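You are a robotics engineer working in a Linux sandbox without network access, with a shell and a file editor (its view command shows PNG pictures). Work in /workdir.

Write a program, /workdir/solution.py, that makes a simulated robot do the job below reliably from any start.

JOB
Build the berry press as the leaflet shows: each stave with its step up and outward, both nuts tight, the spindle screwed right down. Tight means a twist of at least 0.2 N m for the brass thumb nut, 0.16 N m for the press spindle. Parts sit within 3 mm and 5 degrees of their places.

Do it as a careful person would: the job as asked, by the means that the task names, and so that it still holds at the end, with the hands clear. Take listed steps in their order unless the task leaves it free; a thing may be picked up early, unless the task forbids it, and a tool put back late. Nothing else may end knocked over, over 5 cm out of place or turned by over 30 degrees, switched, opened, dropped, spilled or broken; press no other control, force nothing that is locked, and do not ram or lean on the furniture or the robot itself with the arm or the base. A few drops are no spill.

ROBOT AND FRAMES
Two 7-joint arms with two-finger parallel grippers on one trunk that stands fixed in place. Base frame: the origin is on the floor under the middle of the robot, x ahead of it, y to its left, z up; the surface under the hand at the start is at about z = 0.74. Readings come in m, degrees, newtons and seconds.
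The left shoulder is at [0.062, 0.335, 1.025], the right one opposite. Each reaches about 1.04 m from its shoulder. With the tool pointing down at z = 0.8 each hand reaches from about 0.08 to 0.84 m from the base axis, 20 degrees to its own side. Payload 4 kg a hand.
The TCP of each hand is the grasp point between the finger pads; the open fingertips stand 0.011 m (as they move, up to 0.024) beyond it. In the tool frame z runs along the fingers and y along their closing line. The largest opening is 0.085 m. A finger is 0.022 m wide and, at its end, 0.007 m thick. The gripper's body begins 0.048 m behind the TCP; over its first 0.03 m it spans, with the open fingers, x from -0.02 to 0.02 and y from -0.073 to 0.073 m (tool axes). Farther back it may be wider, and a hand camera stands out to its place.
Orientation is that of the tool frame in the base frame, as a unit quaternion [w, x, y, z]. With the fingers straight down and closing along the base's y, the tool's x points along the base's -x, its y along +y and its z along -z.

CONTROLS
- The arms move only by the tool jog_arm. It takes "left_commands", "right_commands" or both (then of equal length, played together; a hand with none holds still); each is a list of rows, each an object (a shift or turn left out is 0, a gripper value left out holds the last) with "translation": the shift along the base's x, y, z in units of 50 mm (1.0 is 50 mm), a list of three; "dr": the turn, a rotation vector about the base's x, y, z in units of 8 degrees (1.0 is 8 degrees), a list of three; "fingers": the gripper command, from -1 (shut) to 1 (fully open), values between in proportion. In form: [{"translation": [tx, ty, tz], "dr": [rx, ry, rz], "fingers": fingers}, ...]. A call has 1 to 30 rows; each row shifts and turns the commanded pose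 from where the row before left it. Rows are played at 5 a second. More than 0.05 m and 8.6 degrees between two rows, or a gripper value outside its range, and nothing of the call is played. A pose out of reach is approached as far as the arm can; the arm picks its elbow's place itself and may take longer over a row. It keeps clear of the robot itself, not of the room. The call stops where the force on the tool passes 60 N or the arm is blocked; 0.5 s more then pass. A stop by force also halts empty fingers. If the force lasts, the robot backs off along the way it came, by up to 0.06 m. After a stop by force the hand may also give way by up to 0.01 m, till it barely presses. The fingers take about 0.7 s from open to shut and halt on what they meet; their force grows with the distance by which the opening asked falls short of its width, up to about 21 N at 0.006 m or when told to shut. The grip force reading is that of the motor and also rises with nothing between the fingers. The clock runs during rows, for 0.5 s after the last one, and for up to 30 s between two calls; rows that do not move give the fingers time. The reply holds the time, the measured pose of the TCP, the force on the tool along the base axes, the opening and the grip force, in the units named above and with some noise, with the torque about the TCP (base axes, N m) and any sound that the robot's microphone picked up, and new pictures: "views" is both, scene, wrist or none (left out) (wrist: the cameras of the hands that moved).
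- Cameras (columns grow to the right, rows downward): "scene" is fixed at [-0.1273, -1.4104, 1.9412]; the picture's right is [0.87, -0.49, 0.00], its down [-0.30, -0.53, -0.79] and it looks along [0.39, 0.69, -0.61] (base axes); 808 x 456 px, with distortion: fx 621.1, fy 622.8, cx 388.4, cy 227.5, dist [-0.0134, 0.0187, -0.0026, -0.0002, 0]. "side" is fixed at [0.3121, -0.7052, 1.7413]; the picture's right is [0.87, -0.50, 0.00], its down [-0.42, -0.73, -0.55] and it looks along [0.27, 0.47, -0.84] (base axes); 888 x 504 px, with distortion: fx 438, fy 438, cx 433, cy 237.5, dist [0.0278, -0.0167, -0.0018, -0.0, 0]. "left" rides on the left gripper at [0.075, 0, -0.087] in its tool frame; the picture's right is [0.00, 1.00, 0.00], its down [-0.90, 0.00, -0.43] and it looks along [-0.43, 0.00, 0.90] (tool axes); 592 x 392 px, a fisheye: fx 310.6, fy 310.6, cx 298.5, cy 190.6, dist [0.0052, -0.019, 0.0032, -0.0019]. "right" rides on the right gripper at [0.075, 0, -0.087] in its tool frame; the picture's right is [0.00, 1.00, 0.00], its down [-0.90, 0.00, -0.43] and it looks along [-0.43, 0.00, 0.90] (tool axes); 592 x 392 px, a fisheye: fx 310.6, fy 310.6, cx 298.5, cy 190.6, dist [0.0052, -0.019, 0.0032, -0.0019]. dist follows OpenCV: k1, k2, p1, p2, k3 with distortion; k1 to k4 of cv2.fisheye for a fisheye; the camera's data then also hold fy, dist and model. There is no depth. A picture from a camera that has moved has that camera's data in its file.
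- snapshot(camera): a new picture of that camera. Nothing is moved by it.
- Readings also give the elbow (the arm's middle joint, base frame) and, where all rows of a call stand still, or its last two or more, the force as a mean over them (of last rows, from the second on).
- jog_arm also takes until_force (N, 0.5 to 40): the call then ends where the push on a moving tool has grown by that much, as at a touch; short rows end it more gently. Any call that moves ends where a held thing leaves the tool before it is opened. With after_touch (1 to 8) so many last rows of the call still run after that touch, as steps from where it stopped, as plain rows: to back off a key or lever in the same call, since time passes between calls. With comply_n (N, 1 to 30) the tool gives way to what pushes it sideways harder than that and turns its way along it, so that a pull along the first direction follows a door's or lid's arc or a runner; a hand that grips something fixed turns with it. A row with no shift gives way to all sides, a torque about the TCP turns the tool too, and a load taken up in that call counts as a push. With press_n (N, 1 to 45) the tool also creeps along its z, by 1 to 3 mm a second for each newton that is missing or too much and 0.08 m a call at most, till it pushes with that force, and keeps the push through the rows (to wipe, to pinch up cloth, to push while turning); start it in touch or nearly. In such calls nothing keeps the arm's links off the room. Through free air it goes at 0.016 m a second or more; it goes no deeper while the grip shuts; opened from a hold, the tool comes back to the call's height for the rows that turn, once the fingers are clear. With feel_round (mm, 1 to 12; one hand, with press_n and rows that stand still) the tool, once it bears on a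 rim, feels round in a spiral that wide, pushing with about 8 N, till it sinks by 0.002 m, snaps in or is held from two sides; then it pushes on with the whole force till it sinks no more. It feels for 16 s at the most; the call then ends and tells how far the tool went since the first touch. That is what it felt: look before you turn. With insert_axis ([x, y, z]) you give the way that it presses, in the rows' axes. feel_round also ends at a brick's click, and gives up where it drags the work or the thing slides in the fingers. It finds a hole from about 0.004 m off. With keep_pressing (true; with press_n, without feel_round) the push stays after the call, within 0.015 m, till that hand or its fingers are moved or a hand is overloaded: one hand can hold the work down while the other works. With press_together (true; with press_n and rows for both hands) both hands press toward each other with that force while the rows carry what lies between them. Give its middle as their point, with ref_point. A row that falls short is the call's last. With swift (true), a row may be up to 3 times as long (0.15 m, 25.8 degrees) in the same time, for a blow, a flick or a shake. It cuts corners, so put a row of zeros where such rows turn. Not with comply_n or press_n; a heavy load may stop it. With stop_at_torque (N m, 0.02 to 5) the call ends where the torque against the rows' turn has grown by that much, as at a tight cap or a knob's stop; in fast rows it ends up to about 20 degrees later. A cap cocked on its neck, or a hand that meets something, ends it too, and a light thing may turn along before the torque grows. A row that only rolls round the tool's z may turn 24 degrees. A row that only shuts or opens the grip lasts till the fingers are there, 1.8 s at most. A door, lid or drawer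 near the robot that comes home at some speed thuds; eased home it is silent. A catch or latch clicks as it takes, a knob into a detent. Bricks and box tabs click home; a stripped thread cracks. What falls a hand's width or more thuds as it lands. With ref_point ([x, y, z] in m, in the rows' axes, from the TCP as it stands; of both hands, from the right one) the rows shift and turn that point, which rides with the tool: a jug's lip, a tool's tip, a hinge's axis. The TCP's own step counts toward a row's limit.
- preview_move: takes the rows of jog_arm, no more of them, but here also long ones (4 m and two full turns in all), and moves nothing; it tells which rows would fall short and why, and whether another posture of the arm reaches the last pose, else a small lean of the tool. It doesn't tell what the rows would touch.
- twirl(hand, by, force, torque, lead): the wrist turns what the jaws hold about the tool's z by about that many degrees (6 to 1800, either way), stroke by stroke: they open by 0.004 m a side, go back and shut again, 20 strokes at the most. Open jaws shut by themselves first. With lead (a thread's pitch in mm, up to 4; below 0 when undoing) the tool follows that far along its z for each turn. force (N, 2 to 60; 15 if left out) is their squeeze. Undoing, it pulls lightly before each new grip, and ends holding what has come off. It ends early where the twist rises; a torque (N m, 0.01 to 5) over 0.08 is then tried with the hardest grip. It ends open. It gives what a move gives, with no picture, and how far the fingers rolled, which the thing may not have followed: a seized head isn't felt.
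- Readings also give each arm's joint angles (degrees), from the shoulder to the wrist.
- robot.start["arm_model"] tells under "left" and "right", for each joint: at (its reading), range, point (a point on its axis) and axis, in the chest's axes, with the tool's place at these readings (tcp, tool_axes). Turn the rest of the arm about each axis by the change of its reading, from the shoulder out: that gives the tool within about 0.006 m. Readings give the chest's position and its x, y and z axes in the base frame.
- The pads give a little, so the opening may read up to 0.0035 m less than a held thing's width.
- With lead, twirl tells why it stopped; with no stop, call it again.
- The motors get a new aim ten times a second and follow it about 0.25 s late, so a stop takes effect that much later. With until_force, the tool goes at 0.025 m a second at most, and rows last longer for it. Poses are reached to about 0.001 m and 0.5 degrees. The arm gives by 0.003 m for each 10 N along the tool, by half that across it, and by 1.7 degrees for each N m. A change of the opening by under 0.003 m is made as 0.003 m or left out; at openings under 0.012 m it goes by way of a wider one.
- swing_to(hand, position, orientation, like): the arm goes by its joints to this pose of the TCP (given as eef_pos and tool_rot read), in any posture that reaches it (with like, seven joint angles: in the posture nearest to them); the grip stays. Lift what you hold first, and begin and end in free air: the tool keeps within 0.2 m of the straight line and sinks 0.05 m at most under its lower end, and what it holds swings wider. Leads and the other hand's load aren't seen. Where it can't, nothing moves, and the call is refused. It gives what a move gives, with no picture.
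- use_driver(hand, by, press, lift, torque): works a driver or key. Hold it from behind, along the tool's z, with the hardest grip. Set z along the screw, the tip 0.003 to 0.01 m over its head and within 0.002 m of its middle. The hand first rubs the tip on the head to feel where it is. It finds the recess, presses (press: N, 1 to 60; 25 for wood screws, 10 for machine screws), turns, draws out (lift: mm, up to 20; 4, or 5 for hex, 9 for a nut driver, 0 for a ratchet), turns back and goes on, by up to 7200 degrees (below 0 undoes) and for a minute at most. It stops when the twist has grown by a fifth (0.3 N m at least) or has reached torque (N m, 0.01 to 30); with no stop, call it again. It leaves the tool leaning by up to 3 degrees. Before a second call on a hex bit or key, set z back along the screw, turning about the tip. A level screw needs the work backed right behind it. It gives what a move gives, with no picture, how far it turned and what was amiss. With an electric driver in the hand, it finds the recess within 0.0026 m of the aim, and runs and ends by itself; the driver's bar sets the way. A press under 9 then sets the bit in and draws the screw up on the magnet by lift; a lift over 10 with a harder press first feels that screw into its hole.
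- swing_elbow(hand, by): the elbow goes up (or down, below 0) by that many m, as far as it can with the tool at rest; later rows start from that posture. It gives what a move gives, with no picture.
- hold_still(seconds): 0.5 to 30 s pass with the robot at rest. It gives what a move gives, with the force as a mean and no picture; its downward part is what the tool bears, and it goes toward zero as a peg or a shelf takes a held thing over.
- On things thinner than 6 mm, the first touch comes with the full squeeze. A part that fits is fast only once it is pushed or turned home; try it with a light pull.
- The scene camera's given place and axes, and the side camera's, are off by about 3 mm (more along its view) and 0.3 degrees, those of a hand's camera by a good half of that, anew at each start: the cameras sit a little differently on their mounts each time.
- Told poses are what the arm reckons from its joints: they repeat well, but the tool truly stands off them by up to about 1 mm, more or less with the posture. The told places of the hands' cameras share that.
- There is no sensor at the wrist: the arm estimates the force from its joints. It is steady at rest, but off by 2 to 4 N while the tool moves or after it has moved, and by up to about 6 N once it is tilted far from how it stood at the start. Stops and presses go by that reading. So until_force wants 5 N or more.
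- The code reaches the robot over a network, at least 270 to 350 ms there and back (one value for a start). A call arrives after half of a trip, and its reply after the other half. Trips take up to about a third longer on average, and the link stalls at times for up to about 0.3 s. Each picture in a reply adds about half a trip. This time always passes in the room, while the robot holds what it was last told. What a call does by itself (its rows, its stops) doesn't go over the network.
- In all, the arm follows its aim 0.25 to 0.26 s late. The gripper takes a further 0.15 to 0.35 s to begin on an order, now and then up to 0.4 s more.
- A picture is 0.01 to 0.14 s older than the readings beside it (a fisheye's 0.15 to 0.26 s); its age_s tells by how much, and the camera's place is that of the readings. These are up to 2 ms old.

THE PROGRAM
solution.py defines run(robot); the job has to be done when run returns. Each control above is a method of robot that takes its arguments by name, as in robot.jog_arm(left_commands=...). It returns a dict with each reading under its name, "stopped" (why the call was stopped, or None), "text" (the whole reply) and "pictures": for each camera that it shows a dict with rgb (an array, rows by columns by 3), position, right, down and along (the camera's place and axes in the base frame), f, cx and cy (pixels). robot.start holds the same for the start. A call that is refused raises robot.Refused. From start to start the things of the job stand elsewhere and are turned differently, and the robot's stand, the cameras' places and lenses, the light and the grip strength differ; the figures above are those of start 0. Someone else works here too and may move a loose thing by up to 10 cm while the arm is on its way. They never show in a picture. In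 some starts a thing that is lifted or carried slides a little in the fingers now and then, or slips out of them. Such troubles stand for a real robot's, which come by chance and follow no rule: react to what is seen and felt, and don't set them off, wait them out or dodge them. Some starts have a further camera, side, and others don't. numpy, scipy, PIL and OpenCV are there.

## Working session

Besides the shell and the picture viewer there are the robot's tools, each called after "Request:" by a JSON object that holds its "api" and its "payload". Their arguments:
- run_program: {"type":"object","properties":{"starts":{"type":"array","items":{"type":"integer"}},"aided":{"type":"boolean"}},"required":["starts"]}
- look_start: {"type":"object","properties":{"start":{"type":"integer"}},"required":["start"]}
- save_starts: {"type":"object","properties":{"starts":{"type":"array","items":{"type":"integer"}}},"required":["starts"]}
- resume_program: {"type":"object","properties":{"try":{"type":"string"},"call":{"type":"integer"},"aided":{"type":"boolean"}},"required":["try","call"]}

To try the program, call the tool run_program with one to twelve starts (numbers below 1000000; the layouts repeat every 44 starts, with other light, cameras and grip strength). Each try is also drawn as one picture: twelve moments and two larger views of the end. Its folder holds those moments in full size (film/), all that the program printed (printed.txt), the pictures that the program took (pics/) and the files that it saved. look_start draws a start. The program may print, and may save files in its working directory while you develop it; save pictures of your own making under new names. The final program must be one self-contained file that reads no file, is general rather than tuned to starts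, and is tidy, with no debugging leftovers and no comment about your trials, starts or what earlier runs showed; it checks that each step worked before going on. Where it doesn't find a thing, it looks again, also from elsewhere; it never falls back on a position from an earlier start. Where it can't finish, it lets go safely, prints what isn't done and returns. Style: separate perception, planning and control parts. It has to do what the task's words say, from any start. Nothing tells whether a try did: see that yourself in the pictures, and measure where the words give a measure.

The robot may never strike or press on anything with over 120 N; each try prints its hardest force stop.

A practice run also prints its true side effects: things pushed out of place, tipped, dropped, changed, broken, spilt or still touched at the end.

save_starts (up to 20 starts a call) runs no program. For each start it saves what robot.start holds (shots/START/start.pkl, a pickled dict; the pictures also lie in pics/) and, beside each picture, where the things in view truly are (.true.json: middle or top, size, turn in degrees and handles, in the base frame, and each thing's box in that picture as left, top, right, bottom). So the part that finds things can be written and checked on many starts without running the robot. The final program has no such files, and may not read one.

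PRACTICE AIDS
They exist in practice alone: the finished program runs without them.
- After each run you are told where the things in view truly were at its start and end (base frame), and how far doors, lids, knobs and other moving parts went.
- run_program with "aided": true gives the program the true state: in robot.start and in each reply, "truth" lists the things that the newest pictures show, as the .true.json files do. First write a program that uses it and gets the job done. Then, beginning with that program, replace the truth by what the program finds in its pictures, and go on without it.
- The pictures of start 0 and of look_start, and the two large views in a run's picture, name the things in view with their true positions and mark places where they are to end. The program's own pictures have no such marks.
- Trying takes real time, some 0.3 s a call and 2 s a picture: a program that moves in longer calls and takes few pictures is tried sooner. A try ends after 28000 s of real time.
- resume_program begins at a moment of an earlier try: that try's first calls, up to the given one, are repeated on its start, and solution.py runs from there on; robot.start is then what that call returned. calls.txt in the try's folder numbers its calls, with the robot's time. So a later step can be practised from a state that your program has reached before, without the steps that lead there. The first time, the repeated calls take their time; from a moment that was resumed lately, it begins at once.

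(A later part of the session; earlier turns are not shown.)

```bash
cd /workdir; cat src/g_skills.py; cat src/d_scene.py
```

```text
PARK = {"left": tool_pose((0.24, 0.5, 1.08), 45), "right": tool_pose((0.24, -0.5, 1.08), -45)}
HOVER = 0.05
SEARCH = np.vstack([[(0, 0, 0)] * 2, ring(1, 0, 4), ring(1.5, 0, 4, 45), ring(2.2, 0, 8)])


class Worker:
    """The two hands' skills: getting about, looking, taking, seating and letting go."""

    def __init__(self, robot):
        self.link = Link(robot)
        self.hands = {side: Hand(self.link, side) for side in SHOULDER}
        self.scene = Scene()
        self.surveys = 0

    # ---- Getting about

    def partner(self, hand):
        return self.hands["left" if hand.side == "right" else "right"]

    def surroundings(self, hand):
        other = self.partner(hand)
        return np.vstack([self.scene.obstacles(), other.body.at(other.pose).surface(0.012)])

    def travel(self, hand, target):
        hand.move(*route(hand.side, hand.aim, target, hand.body, self.surroundings(hand)))

    def park(self, hand):
        if gap(hand.aim, PARK[hand.side]) > 0.02:
            self.travel(hand, PARK[hand.side])
        if np.abs(wrap(np.subtract(hand.reading("joint angles"), easy_joints(hand.side, hand.aim)))).max() > 50:
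            hand.swing(PARK[hand.side])

    def use(self, side):
        """This hand, with the other one out of its way."""
        hand = self.hands[side]
        self.park(self.partner(hand))
        return hand

    def swing_clear(self, hand):
        """Parks a hand without a planned way: straight up, then by its joints."""
        hand.aim = hand.pose
        hand.go(within_reach(hand.side, raised(hand.aim, max(0.0, PARK[hand.side][2, 3] - hand.aim[2, 3]))), pace=STEADY)
        hand.swing(PARK[hand.side])

    def withdraw(self, hand):
        """Lifts a hand out of wherever it was stopped, and puts away what it still holds."""
        points = self.scene.obstacles()
        hand.aim = hand.pose
        rise = next((z for z in steps(0, 0.24, 0.02) if clearance(hand.body, raised(hand.aim, z), points) > 0.025), 0.1)
        stuck = hand.touch(rise * UP, 14, SLOW)
        hand.aim = hand.pose
        if hand.empty:
            hand.load = None
        if hand.load and stuck:
            self.let_go(hand, draw=HOVER)
        elif hand.load:
            self.put_away(hand)
        try:
            self.park(hand)
        except Trouble:
            self.swing_clear(hand)

    def clear_hands(self):
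        """Leaves both hands empty and parked."""
        for hand in sorted(self.hands.values(), key=lambda hand: hand.load is not None):
            self.withdraw(hand)

    # ---- Looking

    def survey(self):
        """Looks over the whole table with both hands, each time from other places."""
        views = []
        for side in SHOULDER:
            hand = self.use(side)
            hand.set_opening(MAX_OPENING)
            for pose in lookouts(side, self.surveys):
                if clearance(hand.body, pose, self.scene.obstacles()) > 0.021:
                    self.travel(hand, pose)
                    views.append(hand.look())
        self.surveys += 1
        self.scene.update(Survey(views))

    def look_round(self, hand, point, distance=0.25, turns=(-45, 45)):
        """Views of a point with the empty hand turned these ways."""
        hand.set_opening(MAX_OPENING)
        views = []
        for turn in turns:
            self.travel(hand, choose_viewpoint(hand.side, point, turn, distance, hand.body, self.surroundings(hand)))
            views.append(hand.look())
        return views

    def calibrate(self, hand):
        """Finds how the hand's camera sits on its mount, from the holes of the empty pan."""
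        pan = self.scene["pan"]
        views = self.look_round(hand, apply(pan.pose, (0, 0, PAN_PLATE)), turns=(-85, 0, 85))
        hand.mount, pan.pose = calibrate_mount(views, pan, self.scene.others("pan"))

    def measure(self, name, views):
        """Corrects a thing's pose in the scene from close views."""
        held = [hand.carried for hand in self.hands.values() if hand.load]
        fit = locate(self.scene[name], views, self.scene.others(name) + held)
        if not fit.good(0.4):
            raise Trouble(f"the {name} is not seen where it was")
        self.scene.put(name, fit.pose)

    def measure_load(self, hand, views):
        """Corrects how the load sits in the fingers; the first view is the hand's own."""
        if hand.empty:
            raise Trouble(f"the {hand.load_name} has slipped out of the fingers")
        tool = views[0].tool
        fit = locate_held(hand.load.at(tool @ hand.load.pose), views, self.scene.others())
        if fit.count >= 12 and fit.support < 0.25:
            raise Trouble(f"the {hand.load_name} is not seen in the fingers")
        if fit.good(0.4):
            hand.load.pose = inverse(tool) @ fit.pose

    # ---- Taking and letting go

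    def reach_for(self, hand, name, grip, look=True):
        """Brings the open fingers round a thing, as a rule after a close look at it."""
        thing = self.scene[name]
        hand.set_opening(grip.opening)
        self.travel(hand, within_reach(hand.side, backed(thing.pose @ grip.pose, HOVER)))
        if look:
            self.measure(name, [hand.look()])
        pose = thing.pose @ grip.pose
        near = backed(pose, 0.022)
        hand.move(near)
        hand.settle(near)
        if hand.touch(0.022 * pose[:3, 2], 10, SLOW):
            hand.move(backed(hand.aim, HOVER), pace=STEADY)
            raise Trouble(f"the fingers met something on the way to the {name}")

    def close_on(self, hand, name, grip):
        hand.set_opening(0)
        if not hand.spans(grip.width):
            hand.set_opening(grip.opening)
            hand.move(backed(hand.aim, HOVER), pace=STEADY)
            raise Trouble(f"the fingers did not get hold of the {name}")
        thing = self.scene.things.pop(name)
        miss = inverse(hand.pose) @ thing.pose @ grip.pose
        held = frame((miss[0, 3], 0, miss[2, 3])) @ inverse(grip.pose)
        hand.load, hand.load_name, hand.grip = thing.at(held), name, grip

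    def take(self, hand, name, grip):
        """Grips a thing, lifts it and sees how it sits in the fingers."""
        in_rack = name in self.scene.riders("rack")
        self.reach_for(hand, name, grip)
        self.close_on(hand, name, grip)
        hand.move(raised(hand.aim, 0.03), pace=0.01)
        if not in_rack:
            self.measure_load(hand, [hand.look()])

    def let_go(self, hand, pose=None, draw=0.035):
        """Opens and draws back. The scene gets the load at `pose`, else where the hand had it."""
        thing = hand.carried if pose is None else hand.load.at(pose)
        self.scene.things[hand.load_name], hand.load = thing, None
        hand.set_opening(hand.grip.loose)
        hand.move(backed(hand.aim, draw), pace=0.01)

    def set_down(self, hand, spot):
        """Puts the load on the table at this pose."""
        self.travel(hand, raised(hand.pose_for(spot), 0.035))
        self.measure_load(hand, [hand.look()])
        hand.move(raised(hand.pose_for(spot), 0.015), pace=STEADY)
        hand.touch(-0.025 * UP, pace=SLOW)
        self.let_go(hand, spot, HOVER)

    def set_aside(self, name, kept_clear=np.zeros((0, 3))):
        """Moves a part to a handy, free place on the table, and stands it up if it lies."""
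        side, grip, spot = plan_move(self.scene[name], self.scene.obstacles(name), kept_clear, self.scene.table)
        hand = self.use(side)
        self.take(hand, name, grip)
        self.set_down(hand, spot)

    def put_away(self, hand):
        """Sets the load down on a free place by feel, however it may sit in the fingers by now."""
        spot = plan_put_away(hand.side, hand.load, hand.grip, self.scene.obstacles(), self.scene.table)
        self.travel(hand, within_reach(hand.side, raised(hand.pose_for(spot), 0.12)))
        with contextlib.suppress(Trouble):
            self.measure_load(hand, [hand.look()])
        hand.go(raised(hand.pose_for(spot), 0.06), pace=SLOW, until_force=8)
        hand.touch(-0.07 * UP, pace=SLOW)
        self.let_go(hand, spot, HOVER)

    def seat(self, hand, line_up, entry, enough, step=0.001):
        """Lowers the load into a close fit, trying round about where it catches.

        `line_up()` looks and gives the load's goal. It can first catch at the height `entry`
        over that goal, and is taken to be in once it is less than `enough` over it.
        """
        for attempt, offset in enumerate(SEARCH):
            if attempt in (0, 1, 6, 10):
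                goal = line_up()
            hover = raised(hand.pose_for(shifted(goal, offset * step)), entry + 0.003)
            hand.move(raised(hover, 0.003), hover, pace=0.01)
            hand.settle(hover, place_of(hand.load.pose))
            hand.touch(-(entry + 0.003 - enough + 0.004) * UP)
            if hand.carried.pose[2, 3] - goal[2, 3] < enough:
                return goal
            hand.move(raised(hand.aim, hover[2, 3] + 0.003 - hand.aim[2, 3]), pace=SLOW)
        raise Trouble(f"the {hand.load_name} does not go into its place")

    def bottom_out(self, hand, goal, slack=0.003):
        """Lowers the seated load till it rests, which has to be within `slack` of its goal."""
        for force, pace in ((8, SLOW), (9, CREEP), (13, CREEP)):
            hand.touch(-(hand.carried.pose[2, 3] - goal[2, 3] + 0.006) * UP, force, pace)
            if hand.carried.pose[2, 3] - goal[2, 3] < 0.003:
                return
        if hand.carried.pose[2, 3] - goal[2, 3] > slack:
            raise Trouble(f"the {hand.load_name} does not go all the way down")

    def rub_on(self, hand, point):
        """Presses lightly on a point with the shut fingers and moves them in small circles."""
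        hand.set_opening(0)
        above = backed(tool_pose(point, azimuth(hand.side, point)), fingertip(0) + 0.025)
        self.travel(hand, above)
        if hand.touch(-0.03 * UP, 10, SLOW):
            hand.follow([shifted(hand.aim, offset) for offset in (*ring(0.002, 0, 8), *ring(0.003, 0, 8), (0, 0, 0))], press_n=7)
        hand.move(above, pace=STEADY)

    # ---- Both hands together

    def carry(self, grips, poses, **options):
        """Both hands take the base through these poses. Gives the reason if they stopped early."""
        for first in range(0, len(poses), MAX_ROWS):
            plans = {side: rows_along(self.hands[side].aim, [pose @ grip for pose in poses[first:first + MAX_ROWS]])
                     for side, grip in grips.items()}
            stopped = self.link.call("jog_arm", **{f"{side}_commands": plans[side][0] for side in plans}, **options)["stopped"]
            for side, hand in self.hands.items():
                hand.aim = hand.pose if stopped else plans[side][1]
            if stopped:
                return stopped
        return None

    def set_both(self, opening):
        self.link.call("jog_arm", **{f"{side}_commands": [finger_row(opening)] for side in SHOULDER})

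    def carry_base(self, site):
        """Lifts the base by its two rods and sets it down at the site."""
        base = self.scene["base"]
        grips = plan_carry(base, site, self.scene.obstacles("base"))
        self.use("left")
        for side, grip in grips.items():
            self.reach_for(self.hands[side], "base", grip, look=side == "left")
        start = base.pose
        holds = {side: inverse(start) @ hand.aim for side, hand in self.hands.items()}
        count = max(2, math.ceil(gap(start, site) / 0.008), math.ceil(abs(wrap(yaw_of(site) - yaw_of(start))) / 3))
        way = ([raised(start, z) for z in steps(0, CARRY_HEIGHT, 0.006)]
               + [raised(blend(start, site, share), CARRY_HEIGHT) for share in np.linspace(0, 1, count + 1)]
               + [raised(site, z) for z in steps(0.012, CARRY_HEIGHT, 0.006)[::-1]])
        self.set_both(0)
        stopped = "did not get hold of its rods"
        if all(hand.spans(0.008) for hand in self.hands.values()):
            stopped = self.carry(holds, way)
            now = self.hands["left"].aim @ inverse(holds["left"])
            self.carry(holds, [raised(now, -z) for z in steps(0, now[2, 3] - TABLE_Z + 0.003, 0.002)], until_force=10)
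        now = self.hands["left"].pose @ inverse(holds["left"])
        self.scene.put("base", frame((*now[:2, 3], TABLE_Z), yaw_of(now)))
        self.set_both(grips["left"].opening)
        for hand in self.hands.values():
            hand.move(backed(hand.aim, 0.06), pace=STEADY)
        if stopped:
            raise Trouble(f"the hands with the base {stopped}")


CELL = 0.003
CELLS = np.stack(np.meshgrid(np.arange(0.2, 1.1, CELL), np.arange(-0.9, 0.8, CELL), indexing="ij"), axis=-1)
LEVELS = (0.005, 0.011, 0.021, 0.034, 0.06, 0.09, 0.118)
HUE = {"base": "warm", "rack": "warm", "block": "warm", "stamp": "warm", "post": "warm", "stave": "warm",
       "nut": "brass", "beam": "green", "hoop": "green", "pan": "plain", "spindle": "plain", "leaflet": "plain"}
CONTRAST = {kind: {"warm": WARM, "brass": WARM, "green": GREEN}.get(hue) for kind, hue in HUE.items()}
PLAIN_SHAPES = {"base": SHAPES["base"][:1], "pan": [Tube(0.06, (0.015, 0.025))],
                "leaflet": [Box((0, 0.02), (-0.21, 0.21), (0, 0.006))]}
ON_TABLE = (0.004, 0.004, 0, 0, 0, 4)


def hues(view):
    """How far each pixel is of each hue, judged against the table's own colour."""
    log = np.log(cv2.GaussianBlur(view.rgb, (0, 0), 0.7) + 6)
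    warmth, green = log[..., 0] - log[..., 2], log[..., 1] - (log[..., 0] + log[..., 2]) / 2
    free = view.free > 0
    bluest = free & (warmth < np.percentile(warmth[free], 25))
    warmth, green = warmth - np.median(warmth[bluest]), green - np.median(green[bluest])
    return {"table": (1 - ramp(warmth, 0.25, 0.35)),
            "warm": ramp(warmth, 0.55, 0.85),
            "brass": ramp(warmth, 0.45, 0.75) * ramp(green, 0.13, 0.25),
            "green": ramp(green, 0.08, 0.22) * (1 - ramp(warmth, 0.4, 0.6)),
            "plain": ramp(warmth, 0.2, 0.35) * (1 - ramp(warmth, 0.8, 1.0))}


@functools.lru_cache(maxsize=None)
def template(kind, rest, yaw):
    """For each level that cuts the thing: which cells lie in it, and which in a band round it."""
    thing = Thing(kind, frame(yaw=yaw) @ REST_POSES[kind][rest], PLAIN_SHAPES.get(kind))
    count = int(np.abs(thing.surface(0.02)[:, :2]).max() / CELL) + 7
    axis = CELL * np.arange(-count, count + 1)
    cuts = {}
    for level in LEVELS:
        points = np.stack(np.meshgrid(axis, axis, [level], indexing="ij"), axis=-1)[:, :, 0]
        inside = (thing.distance(points) < 0.0003).astype(np.uint8)
        if inside.any():
            away = CELL * cv2.distanceTransform(1 - inside, cv2.DIST_L2, 5)
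            cuts[level] = inside.astype(np.float32), ((away > 0.005) & (away < 0.015)).astype(np.float32)
    return cuts


class Survey:
    """Views of the whole table, in which things are found by their hue and bulk."""

    def __init__(self, views):
        self.views = views
        self.hues = [hues(view) for view in views]
        self.pixels = {level: [self._cell_pixels(view, level) for view in views] for level in LEVELS}
        self.table = self._find_table()
        self.open = [self._on_table(view) for view in views]

    @staticmethod
    def _cell_pixels(view, level):
        return view.project(np.dstack([CELLS, np.full(CELLS.shape[:2], TABLE_Z + level)])).astype(np.float32)

    def _levelled(self, images, level):
        return np.array([cv2.remap(image, pixels, None, cv2.INTER_LINEAR)
                         for image, pixels in zip(images, self.pixels[level])])

    def _find_table(self):
        """The corners of the table's top."""
        seen = self._levelled([view.free for view in self.views], LEVELS[0])
        blue = (seen * self._levelled([hue["table"] for hue in self.hues], LEVELS[0])).sum(axis=0)
        mask = cv2.morphologyEx((blue > 0.7 * seen.sum(axis=0) + 0.1).astype(np.uint8), cv2.MORPH_OPEN, np.ones((9, 9)))
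        _, labels, stats, _ = cv2.connectedComponentsWithStats(mask)
        if len(stats) < 2:
            raise Trouble("the table is not seen")
        cells = CELLS[labels == 1 + stats[1:, cv2.CC_STAT_AREA].argmax()]
        return cv2.boxPoints(cv2.minAreaRect(cells.astype(np.float32)))

    def _on_table(self, view):
        """1 where a pixel of the view looks at the table or at something on it."""
        rows, columns = np.indices(view.free.shape)
        places = view.on_level(np.dstack([columns, rows]), TABLE_Z)
        return view.free * (inset(self.table, places) > 0.002).astype(np.float32)

    def discount(self, thing):
        """Leaves the pixels that show this thing out of further searches."""
        for view, mask in zip(self.views, self.open):
            mask *= 1 - view.silhouette(thing)

    def _evidence(self, hue, level):
        """For each cell: whether the views show the hue there on the whole, and whether all of them do."""
        seen = self._levelled(self.open, level)
        shown = self._levelled([hues[hue] for hues in self.hues], level)
        mean = ((seen * shown).sum(axis=0) + 0.01) / (seen.sum(axis=0) + 0.1)
        return mean, np.minimum(mean, np.where(seen > 0.9, shown, 1).min(axis=0))

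    def guesses(self, kind, count=3):
        """The likeliest places of a thing of this kind, each as a score up to 1 and the thing."""
        evidence = functools.lru_cache(maxsize=None)(lambda level: self._evidence(HUE[kind], level))
        best, choice = np.full(CELLS.shape[:2], -1.0), np.zeros(CELLS.shape[:2], int)
        options = [(rest, yaw) for rest in range(len(REST_POSES[kind])) for yaw in search_yaws(kind, rest)]
        for index, (rest, yaw) in enumerate(options):
            cuts = template(kind, rest, yaw)
            area, band_area = (sum(cut[k].sum() for cut in cuts.values()) for k in (0, 1))
            score = sum(cv2.filter2D(evidence(level)[0], -1, inside / area)
                        - cv2.filter2D(evidence(level)[1], -1, band / band_area) for level, (inside, band) in cuts.items())
            choice[score > best] = index
            best = np.maximum(best, score)
        found = []
        for _ in range(count):
            cell = np.unravel_index(best.argmax(), best.shape)
            rest, yaw = options[choice[cell]]
            found.append((best[cell], Thing(kind, frame((*CELLS[cell], TABLE_Z), yaw) @ REST_POSES[kind][rest])))
            best[np.linalg.norm(CELLS - CELLS[cell], axis=-1) < 0.025] = -1
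        return found

    def share(self, hue, points, others):
        """How much of the hue the views show at each of these points."""
        seen = np.array([view.shows(points, others) for view in self.views])
        shown = np.array([view.sample(hues[hue], view.project(points)) for view, hues in zip(self.views, self.hues)])
        return (seen * shown).sum(axis=0) / (seen.sum(axis=0) + 0.1)

    def fitted(self, thing, others):
        return fit_outline(thing, self.views, ON_TABLE, others, CONTRAST[thing.kind], (4, 3, 2), frame(place_of(thing.pose)))

    def turned_right(self, thing, others):
        """Settles what a thing's bulk leaves open: where the base's close pins, the spout and the steps point."""
        if thing.kind == "pan":
            spout = sum(self.share("plain", apply(thing.pose, ring(r, 0.014, 180)), others) for r in (0.078, 0.085, 0.092))
            return thing.pose @ frame(yaw=2 * np.argmax(sum(np.roll(spout, k) for k in range(-2, 3))))
        poses = [thing.pose, thing.pose @ frame(yaw=180)]
        if thing.kind == "base":
            pins = [(x, y, BASE_TOP + z) for x, y in PINS for z in (0.004, 0.008)]
            return max(poses, key=lambda pose: self.share("brass", apply(pose, pins), others).sum())
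        if thing.kind == "rack":
            return max(poses, key=lambda pose: self.fitted(filled_rack(pose), others).support)
        return thing.pose

    def confirms(self, thing, others):
        """Whether the thing is still where it is thought to be."""
        fit = self.fitted(thing, others)
        return fit.good(0.35) and gap(fit.pose, thing.pose) < 0.006

    def find(self, kind, others):
        """A thing of this kind that is not among the others, or None."""
        best, best_merit = None, 0.9
        for score, guess in self.guesses(kind):
            if score > 0.3 and score + 1 > best_merit:
                fit = self.fitted(guess, others)
                if fit.count >= 12 and score + fit.support > best_merit:
                    best, best_merit = guess.at(fit.pose), score + fit.support
        if best is not None and kind in ("base", "pan", "rack"):
            best.pose = self.turned_right(best, others)
            best.pose = self.fitted(filled_rack(best.pose) if kind == "rack" else best, others).pose
        return best


def search_yaws(kind, rest):
    if rest == 0 and kind in ("hoop", "stamp", "post", "nut", "pan"):
        return (0,)
    return {"base": range(0, 180, 4), "rack": range(90, 270, 4), "beam": range(0, 180, 4), "block": range(0, 90, 10),
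            "leaflet": range(-40, 41, 3)}.get(kind, range(0, 360, 10))


DETAILS = {"base": SHAPES["base"][1:3], "beam": [BUSH]}
IN_HAND = {"stave": (0.0015, 0.0008, 0.001, 1, 2, 0.5), "post": (0.002, 0.001, 0.0005, 1, 3, 0),
           "stamp": (0.002, 0.001, 0.001, 1, 3, 0), "beam": (0.002, 0.001, 0.001, 1, 2, 1),
           "hoop": (0.002, 0.002, 0.002, 5, 5, 3), "pan": (0.003, 0.003, 0.003, 4, 4, 3),
           "nut": (0.002, 0.0005, 0.0005, 0, 0, 0), "spindle": (0.002, 0.001, 0.002, 1.5, 3, 8)}
NEAR, FAR = (8, 4, 3, 2), (20, 12, 8, 4, 3, 2)


def locate_face(nut, views, freedom, others, pivot=None):
    """Fits a nut by its top face, which is as a rule brighter than all round it."""
    face = Thing("nut", nut.pose, [NUT_FACE])
    fit = fit_outline(face, views, freedom, others, BRIGHT, (6, 4, 3, 2), pivot)
    return fit if fit.good(0.45) else fit_outline(face, views, freedom, others, None, (6, 4, 3, 2), pivot)


def locate(thing, views, others):
    """Fits a thing that rests on something level, first as a whole and then by its finest marks."""
    pivot = frame(place_of(thing.pose))
    if thing.kind == "pan":
        fit = fit_holes(thing, views, ON_TABLE, others, (4, 3, 2), pivot)
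        return fit if fit.good(0.7) else fit_holes(search_holes(thing, views[0]), views, ON_TABLE, others)
    fit = fit_outline(thing, views, ON_TABLE, others, CONTRAST[thing.kind], NEAR, pivot)
    if not fit.good(0.6):
        fit = max(fit, fit_outline(thing, views, ON_TABLE, others, CONTRAST[thing.kind], FAR, pivot), key=lambda f: f.support)
    if thing.kind == "nut":
        face = locate_face(thing.at(fit.pose), views, (0.002, 0.002, 0, 0, 0, 0), others)
        return face if face.good() else fit
    if thing.kind in DETAILS:
        details = Thing(thing.kind, fit.pose, DETAILS[thing.kind])
        fine = fit_outline(details, views, (0.001, 0.001, 0, 0, 0, 0.5 * (thing.kind == "base")), others, None, (3, 2))
        fit.pose = fine.pose if fine.good() else fit.pose
    return fit


def locate_held(thing, views, others):
    """Fits a part in the hand that took the first of the views."""
    tool, axis = views[0].tool, thing.pose[:3, 2]
    pivot = frame(apply(tool, (0, 0, fingertip(views[0].opening) - 0.008)))
    across = unit(np.cross(tool[:3, 1], axis))
    pivot[:3, :3] = np.stack([across, np.cross(axis, across), axis], axis=1)
    freedom = np.array(IN_HAND[thing.kind])
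    if thing.kind == "pan":
        fit = fit_holes(thing, views, freedom, (), (4, 3, 2), pivot)
        drooping = (thing.at(pivot @ turned((angle, 0, 0)) @ inverse(pivot) @ thing.pose) for angle in range(-20, 21, 5))
        return fit if fit.good(0.8) else max((fit_holes(search_holes(pan, views[0]), views, freedom, (), (4, 3, 2), pivot)
                                              for pan in drooping), key=lambda fit: fit.support)
    if thing.kind == "nut":
        return locate_face(thing, views, freedom, others, pivot)
    if len(views) > 1:
        others = [*others, Thing("gripper", tool, gripper(tool, views[0].opening).solids[:9])]
    elif thing.kind == "spindle":
        freedom *= (0.1, 0.2, 1, 0.1, 0.05, 0)
    fit = fit_outline(thing, views, freedom, others, CONTRAST[thing.kind], (6, 4, 3, 2), pivot)
    if not fit.good(0.7):
        slid = fit_outline(thing, views, 3 * freedom, others, CONTRAST[thing.kind], FAR, pivot)
        fit = slid if slid.support > fit.support + 0.1 else fit
    return fit


def presence(thing, views, others):
    """How well the views show a part at its place in the press, where it has little play."""
    if thing.kind == "pan":
        return fit_holes(thing, views, (0.002, 0.002, 0, 0, 0, 2), others, (4, 3, 2)).support
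    return np.mean([fit_outline(thing, views, (0.0007, 0.0007, 0.001, 1.5, 1.5, 1.5), others, contrast, (4, 3, 2)).support
                    for contrast in (None, CONTRAST[thing.kind])])


def locate_hanging(thing, views, others, height):
    """Fits a part that may have stuck on its way down, at most this high over its place."""
    return max((fit_outline(thing.at(raised(thing.pose, by)), views, (0.0015, 0.0015, 0.005, 3, 3, 1), others,
                            CONTRAST[thing.kind], (12, 8, 4, 3, 2)) for by in steps(0, height, 0.008)), key=lambda fit: fit.support)


def locate_on_axis(thing, views):
    """Fits the height and turn of a nut or the spindle on its thread."""
    guesses = [thing.at(raised(thing.pose, by)) for by in (0, -0.004, 0.004)]
    if thing.kind == "nut":
        fits = (locate_face(guess, views, (0.002, 0.002, 0.005, 0, 0, 0), ()) for guess in guesses)
    else:
        fits = (fit_outline(guess, views, (0.0003, 0.0003, 0.005, 0, 0, 6), (), None, (8, 5, 3, 2)) for guess in guesses)
    return max(fits, key=lambda fit: fit.support)


STAVES = [f"stave {k}" for k in range(1, 11)]
POSTS, NUTS = ["post 1", "post 2"], ["nut 1", "nut 2"]
LOOSE = ["pan", "beam", "hoop", "stamp", "block", *POSTS, *STAVES, "spindle", *NUTS]


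def kind_of(name):
    return name.split()[0]


class Scene:
    """What is known of the table and of the things on it, by name. Held things are not in it.

    `fitted` names the parts that have been checked in their places in the press.
    """

    def __init__(self):
        self.things, self.fitted, self.table = {}, set(), None

    def __getitem__(self, name):
        if name not in self.things:
            raise Trouble(f"the {name} has not been found")
        return self.things[name]

    def others(self, *names):
        return [thing for name, thing in self.things.items() if name not in names]

    def obstacles(self, *names):
        return np.vstack([np.zeros((0, 3)), *(thing.surface() for thing in self.others(*names))])

    def riders(self, name):
        """The parts that move when this thing does."""
        if name == "rack" and name in self.things:
            return [stave for stave in STAVES if stave in self.things
                    and self[name].distance(place_of(self[stave].pose)) < 0]
        kinds = {"base": SHAPES, "pan": ("stave", "hoop", "stamp")}.get(name, ())
        return [part for part in self.fitted if kind_of(part) in kinds]

    def put(self, name, pose):
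        motion = pose @ inverse(self[name].pose)
        for moved in (name, *self.riders(name)):
            self[moved].pose = motion @ self[moved].pose

    def _confirmed(self, name, survey):
        return name in self.things and survey.confirms(self[name], self.others(name))

    def update(self, survey):
        """Checks all things against a survey and searches for those that are not where they were."""
        self.table = survey.table
        for name in ("base", "leaflet", "rack"):
            found = None if self._confirmed(name, survey) else survey.find(name, self.others(name, *self.riders(name)))
            if found is not None and name in self.things:
                turn = 0 if abs(wrap(yaw_of(found.pose) - yaw_of(self[name].pose))) < 90 else 180
                self.put(name, found.pose @ frame(yaw=turn))
            elif found is not None:
                self.things[name] = found
                if name == "rack":
                    self.things.update(zip(STAVES, (Thing("stave", found.pose @ slot) for slot in RACK_SLOTS)))
            if name in self.things:
                survey.discount(self[name])
        lost = [name for name in LOOSE if name not in self.fitted and not self._confirmed(name, survey)]
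        self.things = {name: thing for name, thing in self.things.items() if name not in lost}
        for thing in self.others("base", "leaflet", "rack"):
            survey.discount(thing)
        for name in lost:
            found = survey.find(kind_of(name), self.others())
            if found is not None:
                self.things[name] = found
                survey.discount(found)
```

```bash
cd /workdir; cat src/e_planning.py
```

```text
# =====================================================================================
# Planning
# =====================================================================================

SHOULDER = {"left": np.array([0.06, 0.33, 1.025]), "right": np.array([0.06, -0.33, 1.025])}
UPPER_ARM, FOREARM, WRIST_TO_TCP = 0.4208, 0.3143, 0.3095
POINTING_DOWN = np.diag([1.0, -1.0, -1.0, 1.0])


def tool_pose(position, yaw, lean=(0, 0, 0)):
    """The tool pointing down with its camera toward `yaw`, then leant by a level rotation vector."""
    return frame(position) @ turned(lean) @ frame(yaw=yaw) @ POINTING_DOWN


def leaning(toward, angle):
    """The lean that makes the fingers point toward this bearing."""
    return angle * heading(toward - 90)


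def lean_and_yaw(pose):
    axis = np.cross(-UP, pose[:3, 2])
    lean = unit(axis) * math.degrees(math.atan2(np.linalg.norm(axis), -pose[2, 2]))
    return lean, yaw_of(turned(-lean) @ pose)


def wrist_of(pose):
    return pose[:3, 3] - WRIST_TO_TCP * pose[:3, 2]


def azimuth(side, position):
    return bearing(position - SHOULDER[side])


def unwound_yaw(side, pose):
    """The tool's yaw, counted so that turning between two such values never meets the wrist's end."""
    middle = azimuth(side, wrist_of(pose))
    return middle + wrap(lean_and_yaw(pose)[1] - middle)


def line_between(side, start, end, pace):
    """Poses along a straight move, each within one row's limits of the one before."""
    lean_a, lean_b = lean_and_yaw(start)[0], lean_and_yaw(end)[0]
    yaw_a, yaw_b = unwound_yaw(side, start), unwound_yaw(side, end)
    if abs(wrap(yaw_b - yaw_a)) < 15:
        yaw_b = yaw_a + wrap(yaw_b - yaw_a)
    turn = abs(yaw_b - yaw_a) + np.linalg.norm(lean_b - lean_a)
    way = end[:3, 3] - start[:3, 3]
    count = max(1, math.ceil(np.linalg.norm(way) / pace - 1e-6), math.ceil(turn / 8.0))
    return [tool_pose(start[:3, 3] + t * way, yaw_a + t * (yaw_b - yaw_a), lean_a + t * (lean_b - lean_a))
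            for t in np.arange(1, count + 1) / count]


def easy_joints(side, pose):
    """Joint angles for this pose with the elbow straight up, near enough to choose a posture by."""
    span = wrist_of(pose) - SHOULDER[side]
    length = min(np.linalg.norm(span), UPPER_ARM + FOREARM - 1e-6)
    rise = math.degrees(math.atan2(span[2], math.hypot(span[0], span[1])))
    at_shoulder = math.acos(np.clip((UPPER_ARM ** 2 + length ** 2 - FOREARM ** 2) / (2 * UPPER_ARM * length), -1, 1))
    at_elbow = math.acos(np.clip((UPPER_ARM ** 2 + FOREARM ** 2 - length ** 2) / (2 * UPPER_ARM * FOREARM), -1, 1))
    shoulder, elbow = 90 - rise - math.degrees(at_shoulder), 180 - math.degrees(at_elbow)
    rest = inverse(frame(yaw=bearing(span)) @ turned((0, shoulder + elbow, 0))) @ pose @ frame(yaw=180)
    bend = math.degrees(math.acos(np.clip(rest[2, 2], -1, 1)))
    roll = bearing(rest[:3, 2])
    if abs(roll) > 110:
        roll, bend = wrap(roll + 180), -bend
    twist = yaw_of(inverse(frame(yaw=roll) @ turned((0, bend, 0))) @ rest)
    sign = 1 if side == "left" else -1
    return [-sign * bearing(span), shoulder, 0.0, elbow, sign * roll, bend, sign * twist]


def strain(side, pose):
    """0 for an easy pose, growing toward the arm's limits; 1 or more where it is out of reach."""
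    joints = easy_joints(side, pose)
    length = np.linalg.norm(wrist_of(pose) - SHOULDER[side])
    return max(0.0, (length - 0.66) / 0.062, (joints[3] - 130) / 14, (abs(joints[5]) - 98) / 15,
               (20 - joints[5]) / 15, (abs(joints[6]) - 120) / 45, (abs(joints[0]) - 70) / 50)


def effort(side, pose):
    """How little the arm likes this pose; infinite out of reach."""
    load = strain(side, pose)
    turn = wrap(lean_and_yaw(pose)[1] - azimuth(side, wrist_of(pose)))
    return math.inf if load >= 1 else load ** 2 + 0.3 * (turn / 180) ** 2 + 0.3 * ((180 - tilt_of(pose)) / 45) ** 2


def clearance(body, pose, points):
    """The least distance of a body, given in the frame of the tool at `pose`, from the points and the table."""
    local = apply(inverse(pose), points)
    local = local[(np.abs(local[:, :2]).max(axis=1) < 0.16) & (local[:, 2] < 0.16)]
    room = body.at(pose @ body.pose).surface(0.03)[:, 2].min() - TABLE_Z
    return min(room, body.distance(local).min()) if len(local) else room


def within_reach(side, pose):
    inward = -0.01 * heading(azimuth(side, wrist_of(pose)))
    for _ in range(30):
        if np.linalg.norm(wrist_of(pose) - SHOULDER[side]) < 0.718:
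            break
        pose = shifted(pose, inward)
    return pose


CRUISE = POST_HEIGHT + 0.015


def route(side, start, end, body, points, margin=0.02):
    """Corners of a way from start to end that keeps the body off the points: up, across and down.
    A long way passes over all loose things, since they may have been moved."""
    def passable(a, b, room):
        return all(strain(side, pose) < 1.1 and clearance(body, pose, points) >= room
                   for pose in line_between(side, a, b, 0.015))

    def corner(pose, height):
        return within_reach(side, raised(pose, max(0.0, height - pose[2, 3])))

    def overhang(pose):
        return pose[2, 3] - body.at(pose @ body.pose).surface(0.03)[:, 2].min()

    lowest = min(start[2, 3], end[2, 3])
    cruising = max(lowest, (TABLE_Z + CRUISE + max(overhang(start), overhang(end))) * (gap(start, end) > 0.15))
    if cruising == lowest and clearance(body, start, points) >= margin and passable(start, end, margin):
        return [end]
    near_start, near_end = (min(0.004, clearance(body, pose, points) - 0.001) for pose in (start, end))
    for room, first in ((margin, cruising), (0.4 * margin, lowest)):
        for height in np.arange(first, 1.16, 0.02):
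            a, b = corner(start, height), corner(end, height)
            if (clearance(body, a, points) >= room and clearance(body, b, points) >= room and passable(a, b, room)
                    and passable(start, a, near_start) and passable(b, end, near_end)):
                return [a, b, end]
    raise Trouble("there is no free way for the hand")


LOOKOUTS = ((0.36, 0.5, 30), (0.68, 0.44, 25), (0.68, 0.12, 25), (0.52, 0.28, 25), (0.36, 0.15, 30))


def lookouts(side, attempt):
    """Poses from which a hand sees its half of the table; they differ from attempt to attempt."""
    sign = 1 if side == "left" else -1
    back, aside, yaw = ((0, 0, 0), (0.04, 0.08, 25), (0.02, -0.07, -25))[attempt % 3]
    return [tool_pose((x - back * (x > 0.4), sign * (y + aside), 1.07), sign * yaw, leaning(0, lean)) for x, y, lean in LOOKOUTS]


def viewpoint(point, yaw, lean, distance):
    """The tool pose whose camera has the point in sight at this distance, clear of the fingers."""
    return tool_pose(point, yaw, lean) @ frame((0.225 * distance - 0.075, 0, 0.087 - 0.974 * distance))


def choose_viewpoint(side, point, turn, distance, body, points):
    """A viewpoint with the camera turned by `turn` from the far side of the point."""
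    toward = azimuth(side, point)
    poses = [(viewpoint(point, toward + turn, leaning(toward, lean), distance + more), more)
             for lean in (0, 12, 24, 36) for more in (0, 0.03, 0.06, 0.1)]
    for cost, pose in sorted(((effort(side, pose) + 4 * more, pose) for pose, more in poses), key=lambda pair: pair[0]):
        if math.isfinite(cost) and clearance(body, pose, points) > 0.021:
            return pose
    raise Trouble(f"the {side} hand has no room to look")


def choose_side_view(side, point, across, body, points, things):
    """A viewpoint with a low, free sight of the point, as square as may be to the bearing `across`; or None."""
    options = []
    for aside, lean, turn, distance in itertools.product(range(-75, 76, 25), (35, 45, 55), (0, -60, 60, -90, 90), (0.2, 0.25)):
        toward = azimuth(side, point) + aside
        pose = viewpoint(point, toward + turn, leaning(toward, lean), distance)
        sight = unit(point - place_of(pose @ CAMERA))
        options.append((effort(side, pose) + 2 * sight[2] ** 2 + (sight @ heading(across)) ** 2 + 2 * distance, pose))
    for cost, pose in sorted(options, key=lambda option: option[0]):
        eye = place_of(pose @ CAMERA)
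        if (math.isfinite(cost) and clearance(body, pose, points) > 0.04
                and all(thing.entries(eye, (point - eye)[None]).min() > 0.97 for thing in things)):
            return pose
    return None


class Grip:
    """A tool pose in a part's frame. The tool's axis runs through `centre`, leant about the closing
    line, and the fingertips end `beyond` it. The fingers come `play` wider than the part is there."""

    def __init__(self, centre, beyond, yaw, lean, width, play):
        self.pose = backed(tool_pose(centre, yaw, leaning(yaw, lean)), fingertip(width) - beyond)
        self.width, self.opening, self.loose = width, width + play, width + min(play, 0.009)

    def off_table(self, pose):
        """This grip of a part at `pose`, drawn back till the fingertips clear the table; None if that is too far."""
        tool, side = pose @ self.pose, self.opening / 2 + 0.0075
        tips = apply(tool, [(x, y, fingertip(self.width)) for x in (-0.011, 0.011) for y in (-side, side)])
        back = max(0.0, TABLE_Z + TIP_HEIGHT - tips[:, 2].min()) / max(-tool[2, 2], 0.01)
        grip = copy.copy(self)
        grip.pose = backed(self.pose, back)
        return grip if back < 0.0125 and tool[2, 2] < -0.3 else None


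TIP_HEIGHT = 0.0025
ALL_ROUND = range(0, 360, 30)
LEANS = range(-120, 121, 15)
HOOP_MIDDLE = HOOP_RADIUS - HOOP_WALL / 2


def low_grip(place, yaw, lean, width, play):
    """A grip of a flat part, with the fingertips just over the table."""
    return Grip(np.add(place, (TIP_HEIGHT + 0.011 * abs(math.sin(math.radians(lean)))) * UP), 0, yaw, lean, width, play)


def pan_grips():
    """Grips across the pan's plate. A finger is wider than a slot, so it leans and only its corner dips in."""
    depth, grips = 0.0075, []
    for yaw, lean in itertools.product(range(18, 360, 36), (30, -30, 40, -40)):
        angle = math.radians(lean)
        ahead = math.copysign(0.011, lean) * math.cos(angle) - depth / math.tan(2 * angle)
        tips = ahead * heading(yaw) + (PAN_PLATE - depth + 0.011 * abs(math.sin(angle))) * UP
        grips.append(Grip(tips, 0, yaw, lean, 0.075, 0.006))
    return grips


def fitting_grips(kind):
    """Grips with which a part can be put into its place."""
    if kind == "pan":
        return pan_grips()
    if kind == "stave":
        return [Grip((TAB_MIDDLE, 0, STAVE_STEP + 0.003), 0, yaw, 0, 0.007, 0.012) for yaw in (-90, 90)]
    if kind == "hoop":
        return [Grip(HOOP_MIDDLE * heading(a) + 0.009 * UP, 0, a + turn, 0, HOOP_WALL, 0.012)
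                for a in ALL_ROUND for turn in (-90, 90)]
    if kind == "stamp":
        return [Grip((0, 0, STAMP_HEIGHT - 0.008), 0.01, yaw, 0, 0.028, 0.014) for yaw in ALL_ROUND]
    if kind == "post":
        return [Grip((0, 0, POST_HEIGHT - 0.025), 0.01, yaw, lean, 0.03, 0.016) for yaw in ALL_ROUND for lean in (0, 20)]
    if kind == "beam":
        return [low_grip((0, 0, 0), yaw, 0, 0.034, 0.016) for yaw in (0, 180)]
    if kind == "nut":
        return [low_grip((0, 0, 0), yaw, 0, 0.026, 0.014) for yaw in ALL_ROUND]
    return [Grip((0, 0, 0.036), 0.006, yaw, sign * lean, 0.012, 0.012)
            for yaw, sign in ((0, 1), (180, -1)) for lean in (45, 52, 60, 70)]


def moving_grips(kind):
    """Grips with which a part can be set down elsewhere. Leaning ones reach farther and stand a lying part up."""
    slight = (0, 15, -15, 30, -30, 45, -45)
    if kind == "pan":
        return pan_grips()
    if kind == "stave":
        return [Grip((0, 0, z), 0.006, yaw, lean, width, 0.012) for lean in LEANS
                for yaw, z, width in ((0, 0.07, 0.02), (180, 0.07, 0.02), (90, 0.06, 0.012), (-90, 0.06, 0.012))]
    if kind == "hoop":
        return [low_grip(HOOP_MIDDLE * heading(a), a + turn, lean, HOOP_WALL, 0.012)
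                for a in ALL_ROUND for turn in (-90, 90) for lean in slight]
    if kind == "stamp":
        return [Grip((0, 0, 0.065), 0.01, yaw, lean, 0.028, 0.016) for yaw in ALL_ROUND for lean in LEANS]
    if kind == "post":
        return [Grip((0, 0, 0.09), 0.01, yaw, lean, 0.03, 0.016) for yaw in ALL_ROUND for lean in LEANS]
    if kind == "beam":
        return [low_grip((x, 0, 0), yaw, lean, 0.034, play) for x in (0, -0.025, 0.025) for yaw in (0, 180)
                for lean in slight[:5] for play in (0.016, 0.008)]
    if kind == "nut":
        return [low_grip((0, 0, 0), yaw, lean, 0.026, 0.014) for yaw in ALL_ROUND for lean in slight[:5]]
    return [Grip((0, 0, z), 0.006, yaw, lean, 0.012, play) for z in (0.046, 0.035, 0.022) for yaw in (0, 180)
            for lean in LEANS for play in (0.012, 0.006) if abs(lean) > 50 or z < 0.04]


def has_room(pose, opening, points, room=0.003):
    """Whether the hand can stand at this pose and come to it along its axis."""
    hand = gripper(np.eye(4), opening)
    return all(clearance(hand, backed(pose, by), points) >= (room if by else 0.5 * room) for by in (0, 0.02, 0.05))


def choose_goal(side, grip, goals, rise, points, extras=0.0, turn=0.0):
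    """The index of the easiest goal for a part in this grip, and its cost. The part comes down
    by `rise` and is then turned by `turn` about its axis."""
    costs = np.array([max(effort(side, pose @ grip.pose) for pose in (raised(goal, rise), goal, goal @ frame(yaw=turn)))
                      for goal in goals])
    costs += extras
    for index in np.argsort(costs):
        pose = goals[index] @ grip.pose
        if math.isfinite(costs[index]) and all(has_room(raised(pose, by), grip.loose, points) for by in (0, 0.04, 0.09)):
            return index, costs[index]
    return None, math.inf


def choose_grip(thing, grips, points, follow_up, sides=tuple(SHOULDER)):
    """The hand and grip that take the thing most easily. `follow_up(side, grip)` is the cost of what comes after."""
    options = []
    for side, grip in itertools.product(sides, filter(None, (grip.off_table(thing.pose) for grip in grips))):
        pose = thing.pose @ grip.pose
        options.append((max(effort(side, pose), effort(side, raised(pose, 0.03))), side, grip))
    best, weighed = (math.inf, None, None), 0
    for cost, side, grip in sorted(options, key=lambda option: option[0]):
        if cost >= best[0] or weighed >= 24:
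            break
        pose = thing.pose @ grip.pose
        if has_room(pose, grip.opening, points):
            cramped = max(0.0, 0.012 - gripper(pose, grip.opening).distance(points).min()) / 0.03
            total = cost + cramped + 20 * max(0.0, 0.012 - grip.opening + grip.width) + follow_up(side, grip)
            weighed += math.isfinite(total)
            if total < best[0]:
                best = (total, side, grip)
    return best[1:]


def free_spots(side, thing, upright, points, table, count=4):
    """Handy poses on the bare table for a thing, and what each costs. It ends upright or lies as it
    does now: the spindle across the arm's way, other parts with their foot away from the shoulder."""
    places = CELLS[::7, ::7].reshape(-1, 2)
    reach = np.linalg.norm(places - SHOULDER[side][:2], axis=1)
    places, reach = (values[(reach > 0.3) & (reach < 0.62)] for values in (places, reach))
    rest = np.eye(4) if upright else frame(yaw=-bearing(-thing.pose[:3, 2])) @ shifted(thing.pose, -place_of(thing.pose) * (1, 1, 0) - TABLE_Z * UP)
    tree, yaws, costs = cKDTree(points[:, :2]), np.array(ALL_ROUND), []
    for yaw in yaws:
        footprint = places[:, None] + np.unique(thing.at(frame(yaw=yaw) @ rest).surface(0.02)[:, :2].round(3), axis=0)
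        room = tree.query(footprint, distance_upper_bound=0.08)[0].min(axis=1)
        cost = (10 * np.maximum(0, 0.07 - room) + 3 * np.maximum(0, reach - 0.52)
                + 0.7 * np.linalg.norm(places - thing.pose[:2, 3], axis=1))
        away = np.degrees(np.arctan2(*(places - SHOULDER[side][:2]).T[::-1]))
        askew = np.abs(np.abs(wrap(yaw - away)) - 90 * (thing.kind == "spindle"))
        fits = (room > 0.02) & (inset(table, footprint).min(axis=1) > 0.025) & (upright | (askew < 35))
        costs.append(np.where(fits, cost, np.inf))
    costs, spots, extras = np.array(costs), [], []
    for _ in range(count):
        index = costs.min(axis=0).argmin()
        for yaw, cost in zip(yaws, costs[:, index]):
            if math.isfinite(cost):
                spots.append(frame((*places[index], TABLE_Z), yaw) @ rest)
                extras.append(cost)
        costs[:, np.linalg.norm(places - places[index], axis=1) < 0.07] = np.inf
    return spots, np.array(extras)


def plan_move(thing, points, kept_clear, table):
    """Hand, grip and goal for setting a part down in a handier place, upright if that can be done."""
    lying = tilt_of(thing.pose) > 45
    for upright in [True] * (thing.kind != "spindle") + [False] * lying:
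        spots = {side: free_spots(side, thing, upright, np.vstack([points, kept_clear]), table) for side in SHOULDER}

        def placing(side, grip):
            return choose_goal(side, grip, spots[side][0], 0.04, points, spots[side][1])

        side, grip = choose_grip(thing, moving_grips(thing.kind), points, lambda s, g: placing(s, g)[1])
        if side is not None:
            return side, grip, spots[side][0][placing(side, grip)[0]]
    raise Trouble(f"no hand can move the {thing.kind}")


def plan_put_away(side, load, grip, points, table):
    """A goal on the table for a part that is in the hand."""
    thing = load.at(frame((*(SHOULDER[side][:2] + (0.42, 0)), TABLE_Z)) @ REST_POSES[load.kind][0])
    spots, costs = free_spots(side, thing, load.kind != "spindle", points, table)
    index = choose_goal(side, grip, spots, 0.04, points, costs)[0]
    if index is None:
        raise Trouble(f"there is no room to put the {load.kind} down")
    return spots[index]


CARRY_HEIGHT = 0.045


def in_the_way(scene, site):
    """The things that the base would meet on its way to a site, or that would stand too close to it there."""
    base = scene["base"]
    board = Thing("base", base.pose, [Box((-0.08, 0.08), (-0.125, 0.125), (-0.1, 0.3))])
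    names = []
    for name, thing in scene.things.items():
        if name == "base" or name in scene.fitted or gap(thing.pose, site) > 0.6:
            continue
        points = thing.surface(0.02)
        tall = points[:, 2].max() > TABLE_Z + CARRY_HEIGHT - 0.012
        start = board.distance(points).min()
        passing = min(board.at(blend(base.pose, site, share)).distance(points).min() for share in (0.1, 0.2, 0.35, 0.5, 0.7, 0.85))
        if board.at(site).distance(points).min() < (0.035 if tall else 0.025) or (tall and passing < min(0.015, start - 0.002)):
            names.append(name)
    return names


def choose_site(scene):
    """Where the base is to stand so that both hands can work on it, and what has to make way for that."""
    base, options = scene["base"], []
    corners = [(x, y, 0) for x in (-0.08, 0.08) for y in (-0.125, 0.125)]
    sites = [frame((x, y, TABLE_Z), yaw_of(base.pose) + turn) for x in np.arange(0.42, 0.58, 0.01)
             for y in np.arange(-0.1, 0.101, 0.02) for turn in (0, -15, 15, -30, 30, -50, 50, -70, 70)]
    for site in [base.pose, *sites]:
        stretch = max(gap(site @ rod, frame(shoulder)) for rod in RODS for shoulder in SHOULDER.values())
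        if stretch < 0.665 and inset(scene.table, apply(site, corners)).min() > 0.008:
            turn = abs(wrap(yaw_of(site) - yaw_of(base.pose)))
            options.append(((max(0.0, stretch - 0.595) / 0.035) ** 2 + 2 * gap(site, base.pose) + (turn / 60) ** 2
                            + 0.3 * (site is not base.pose), site))
    best = (math.inf, None, None)
    for cost, site in sorted(options, key=lambda option: option[0]):
        if cost >= best[0]:
            break
        names = [] if site is base.pose else in_the_way(scene, site)
        total = cost + sum({"pan": 1.0, "block": math.inf, "rack": math.inf, "leaflet": math.inf}.get(name, 0.3) for name in names)
        if total < best[0]:
            best = (total, site, names)
    if best[1] is None:
        raise Trouble("there is no place for the base within reach")
    return best[1:]


def plan_carry(base, site, points):
    """For each hand, a grip on one of the base's rods that serves all the way to the site."""
    stations = [base.pose, raised(base.pose, CARRY_HEIGHT), raised(blend(base.pose, site, 0.5), CARRY_HEIGHT),
                raised(site, CARRY_HEIGHT)]

    def choices(side, rod):
        grips = [Grip(apply(rod, (0, 0, ROD_TOP - 0.02)), 0.025, yaw, lean, 0.008, 0.024)
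                 for yaw in ALL_ROUND for lean in (0, 15, -15, 30, -30)]
        costs = [max(effort(side, pose @ grip.pose) for pose in stations) for grip in grips]
        return [(costs[k], grips[k]) for k in np.argsort(costs)[:16] if math.isfinite(costs[k])
                and all(has_room(pose @ grips[k].pose, grips[k].opening, points, 0.012) for pose in (base.pose, site))]

    pairs = [(a[0] + b[0], a[1], b[1]) for rods in (RODS, RODS[::-1])
             for a, b in itertools.product(choices("left", rods[0]), choices("right", rods[1]))]
    for _, left, right in sorted(pairs, key=lambda pair: pair[0]):
        if all(gripper(backed(left.pose, by), left.opening).distance(
                gripper(backed(right.pose, by), right.opening).surface(0.015)).min() > 0.05 for by in (0, 0.06)):
            return {"left": left, "right": right}
    raise Trouble("the hands cannot carry the base")
```

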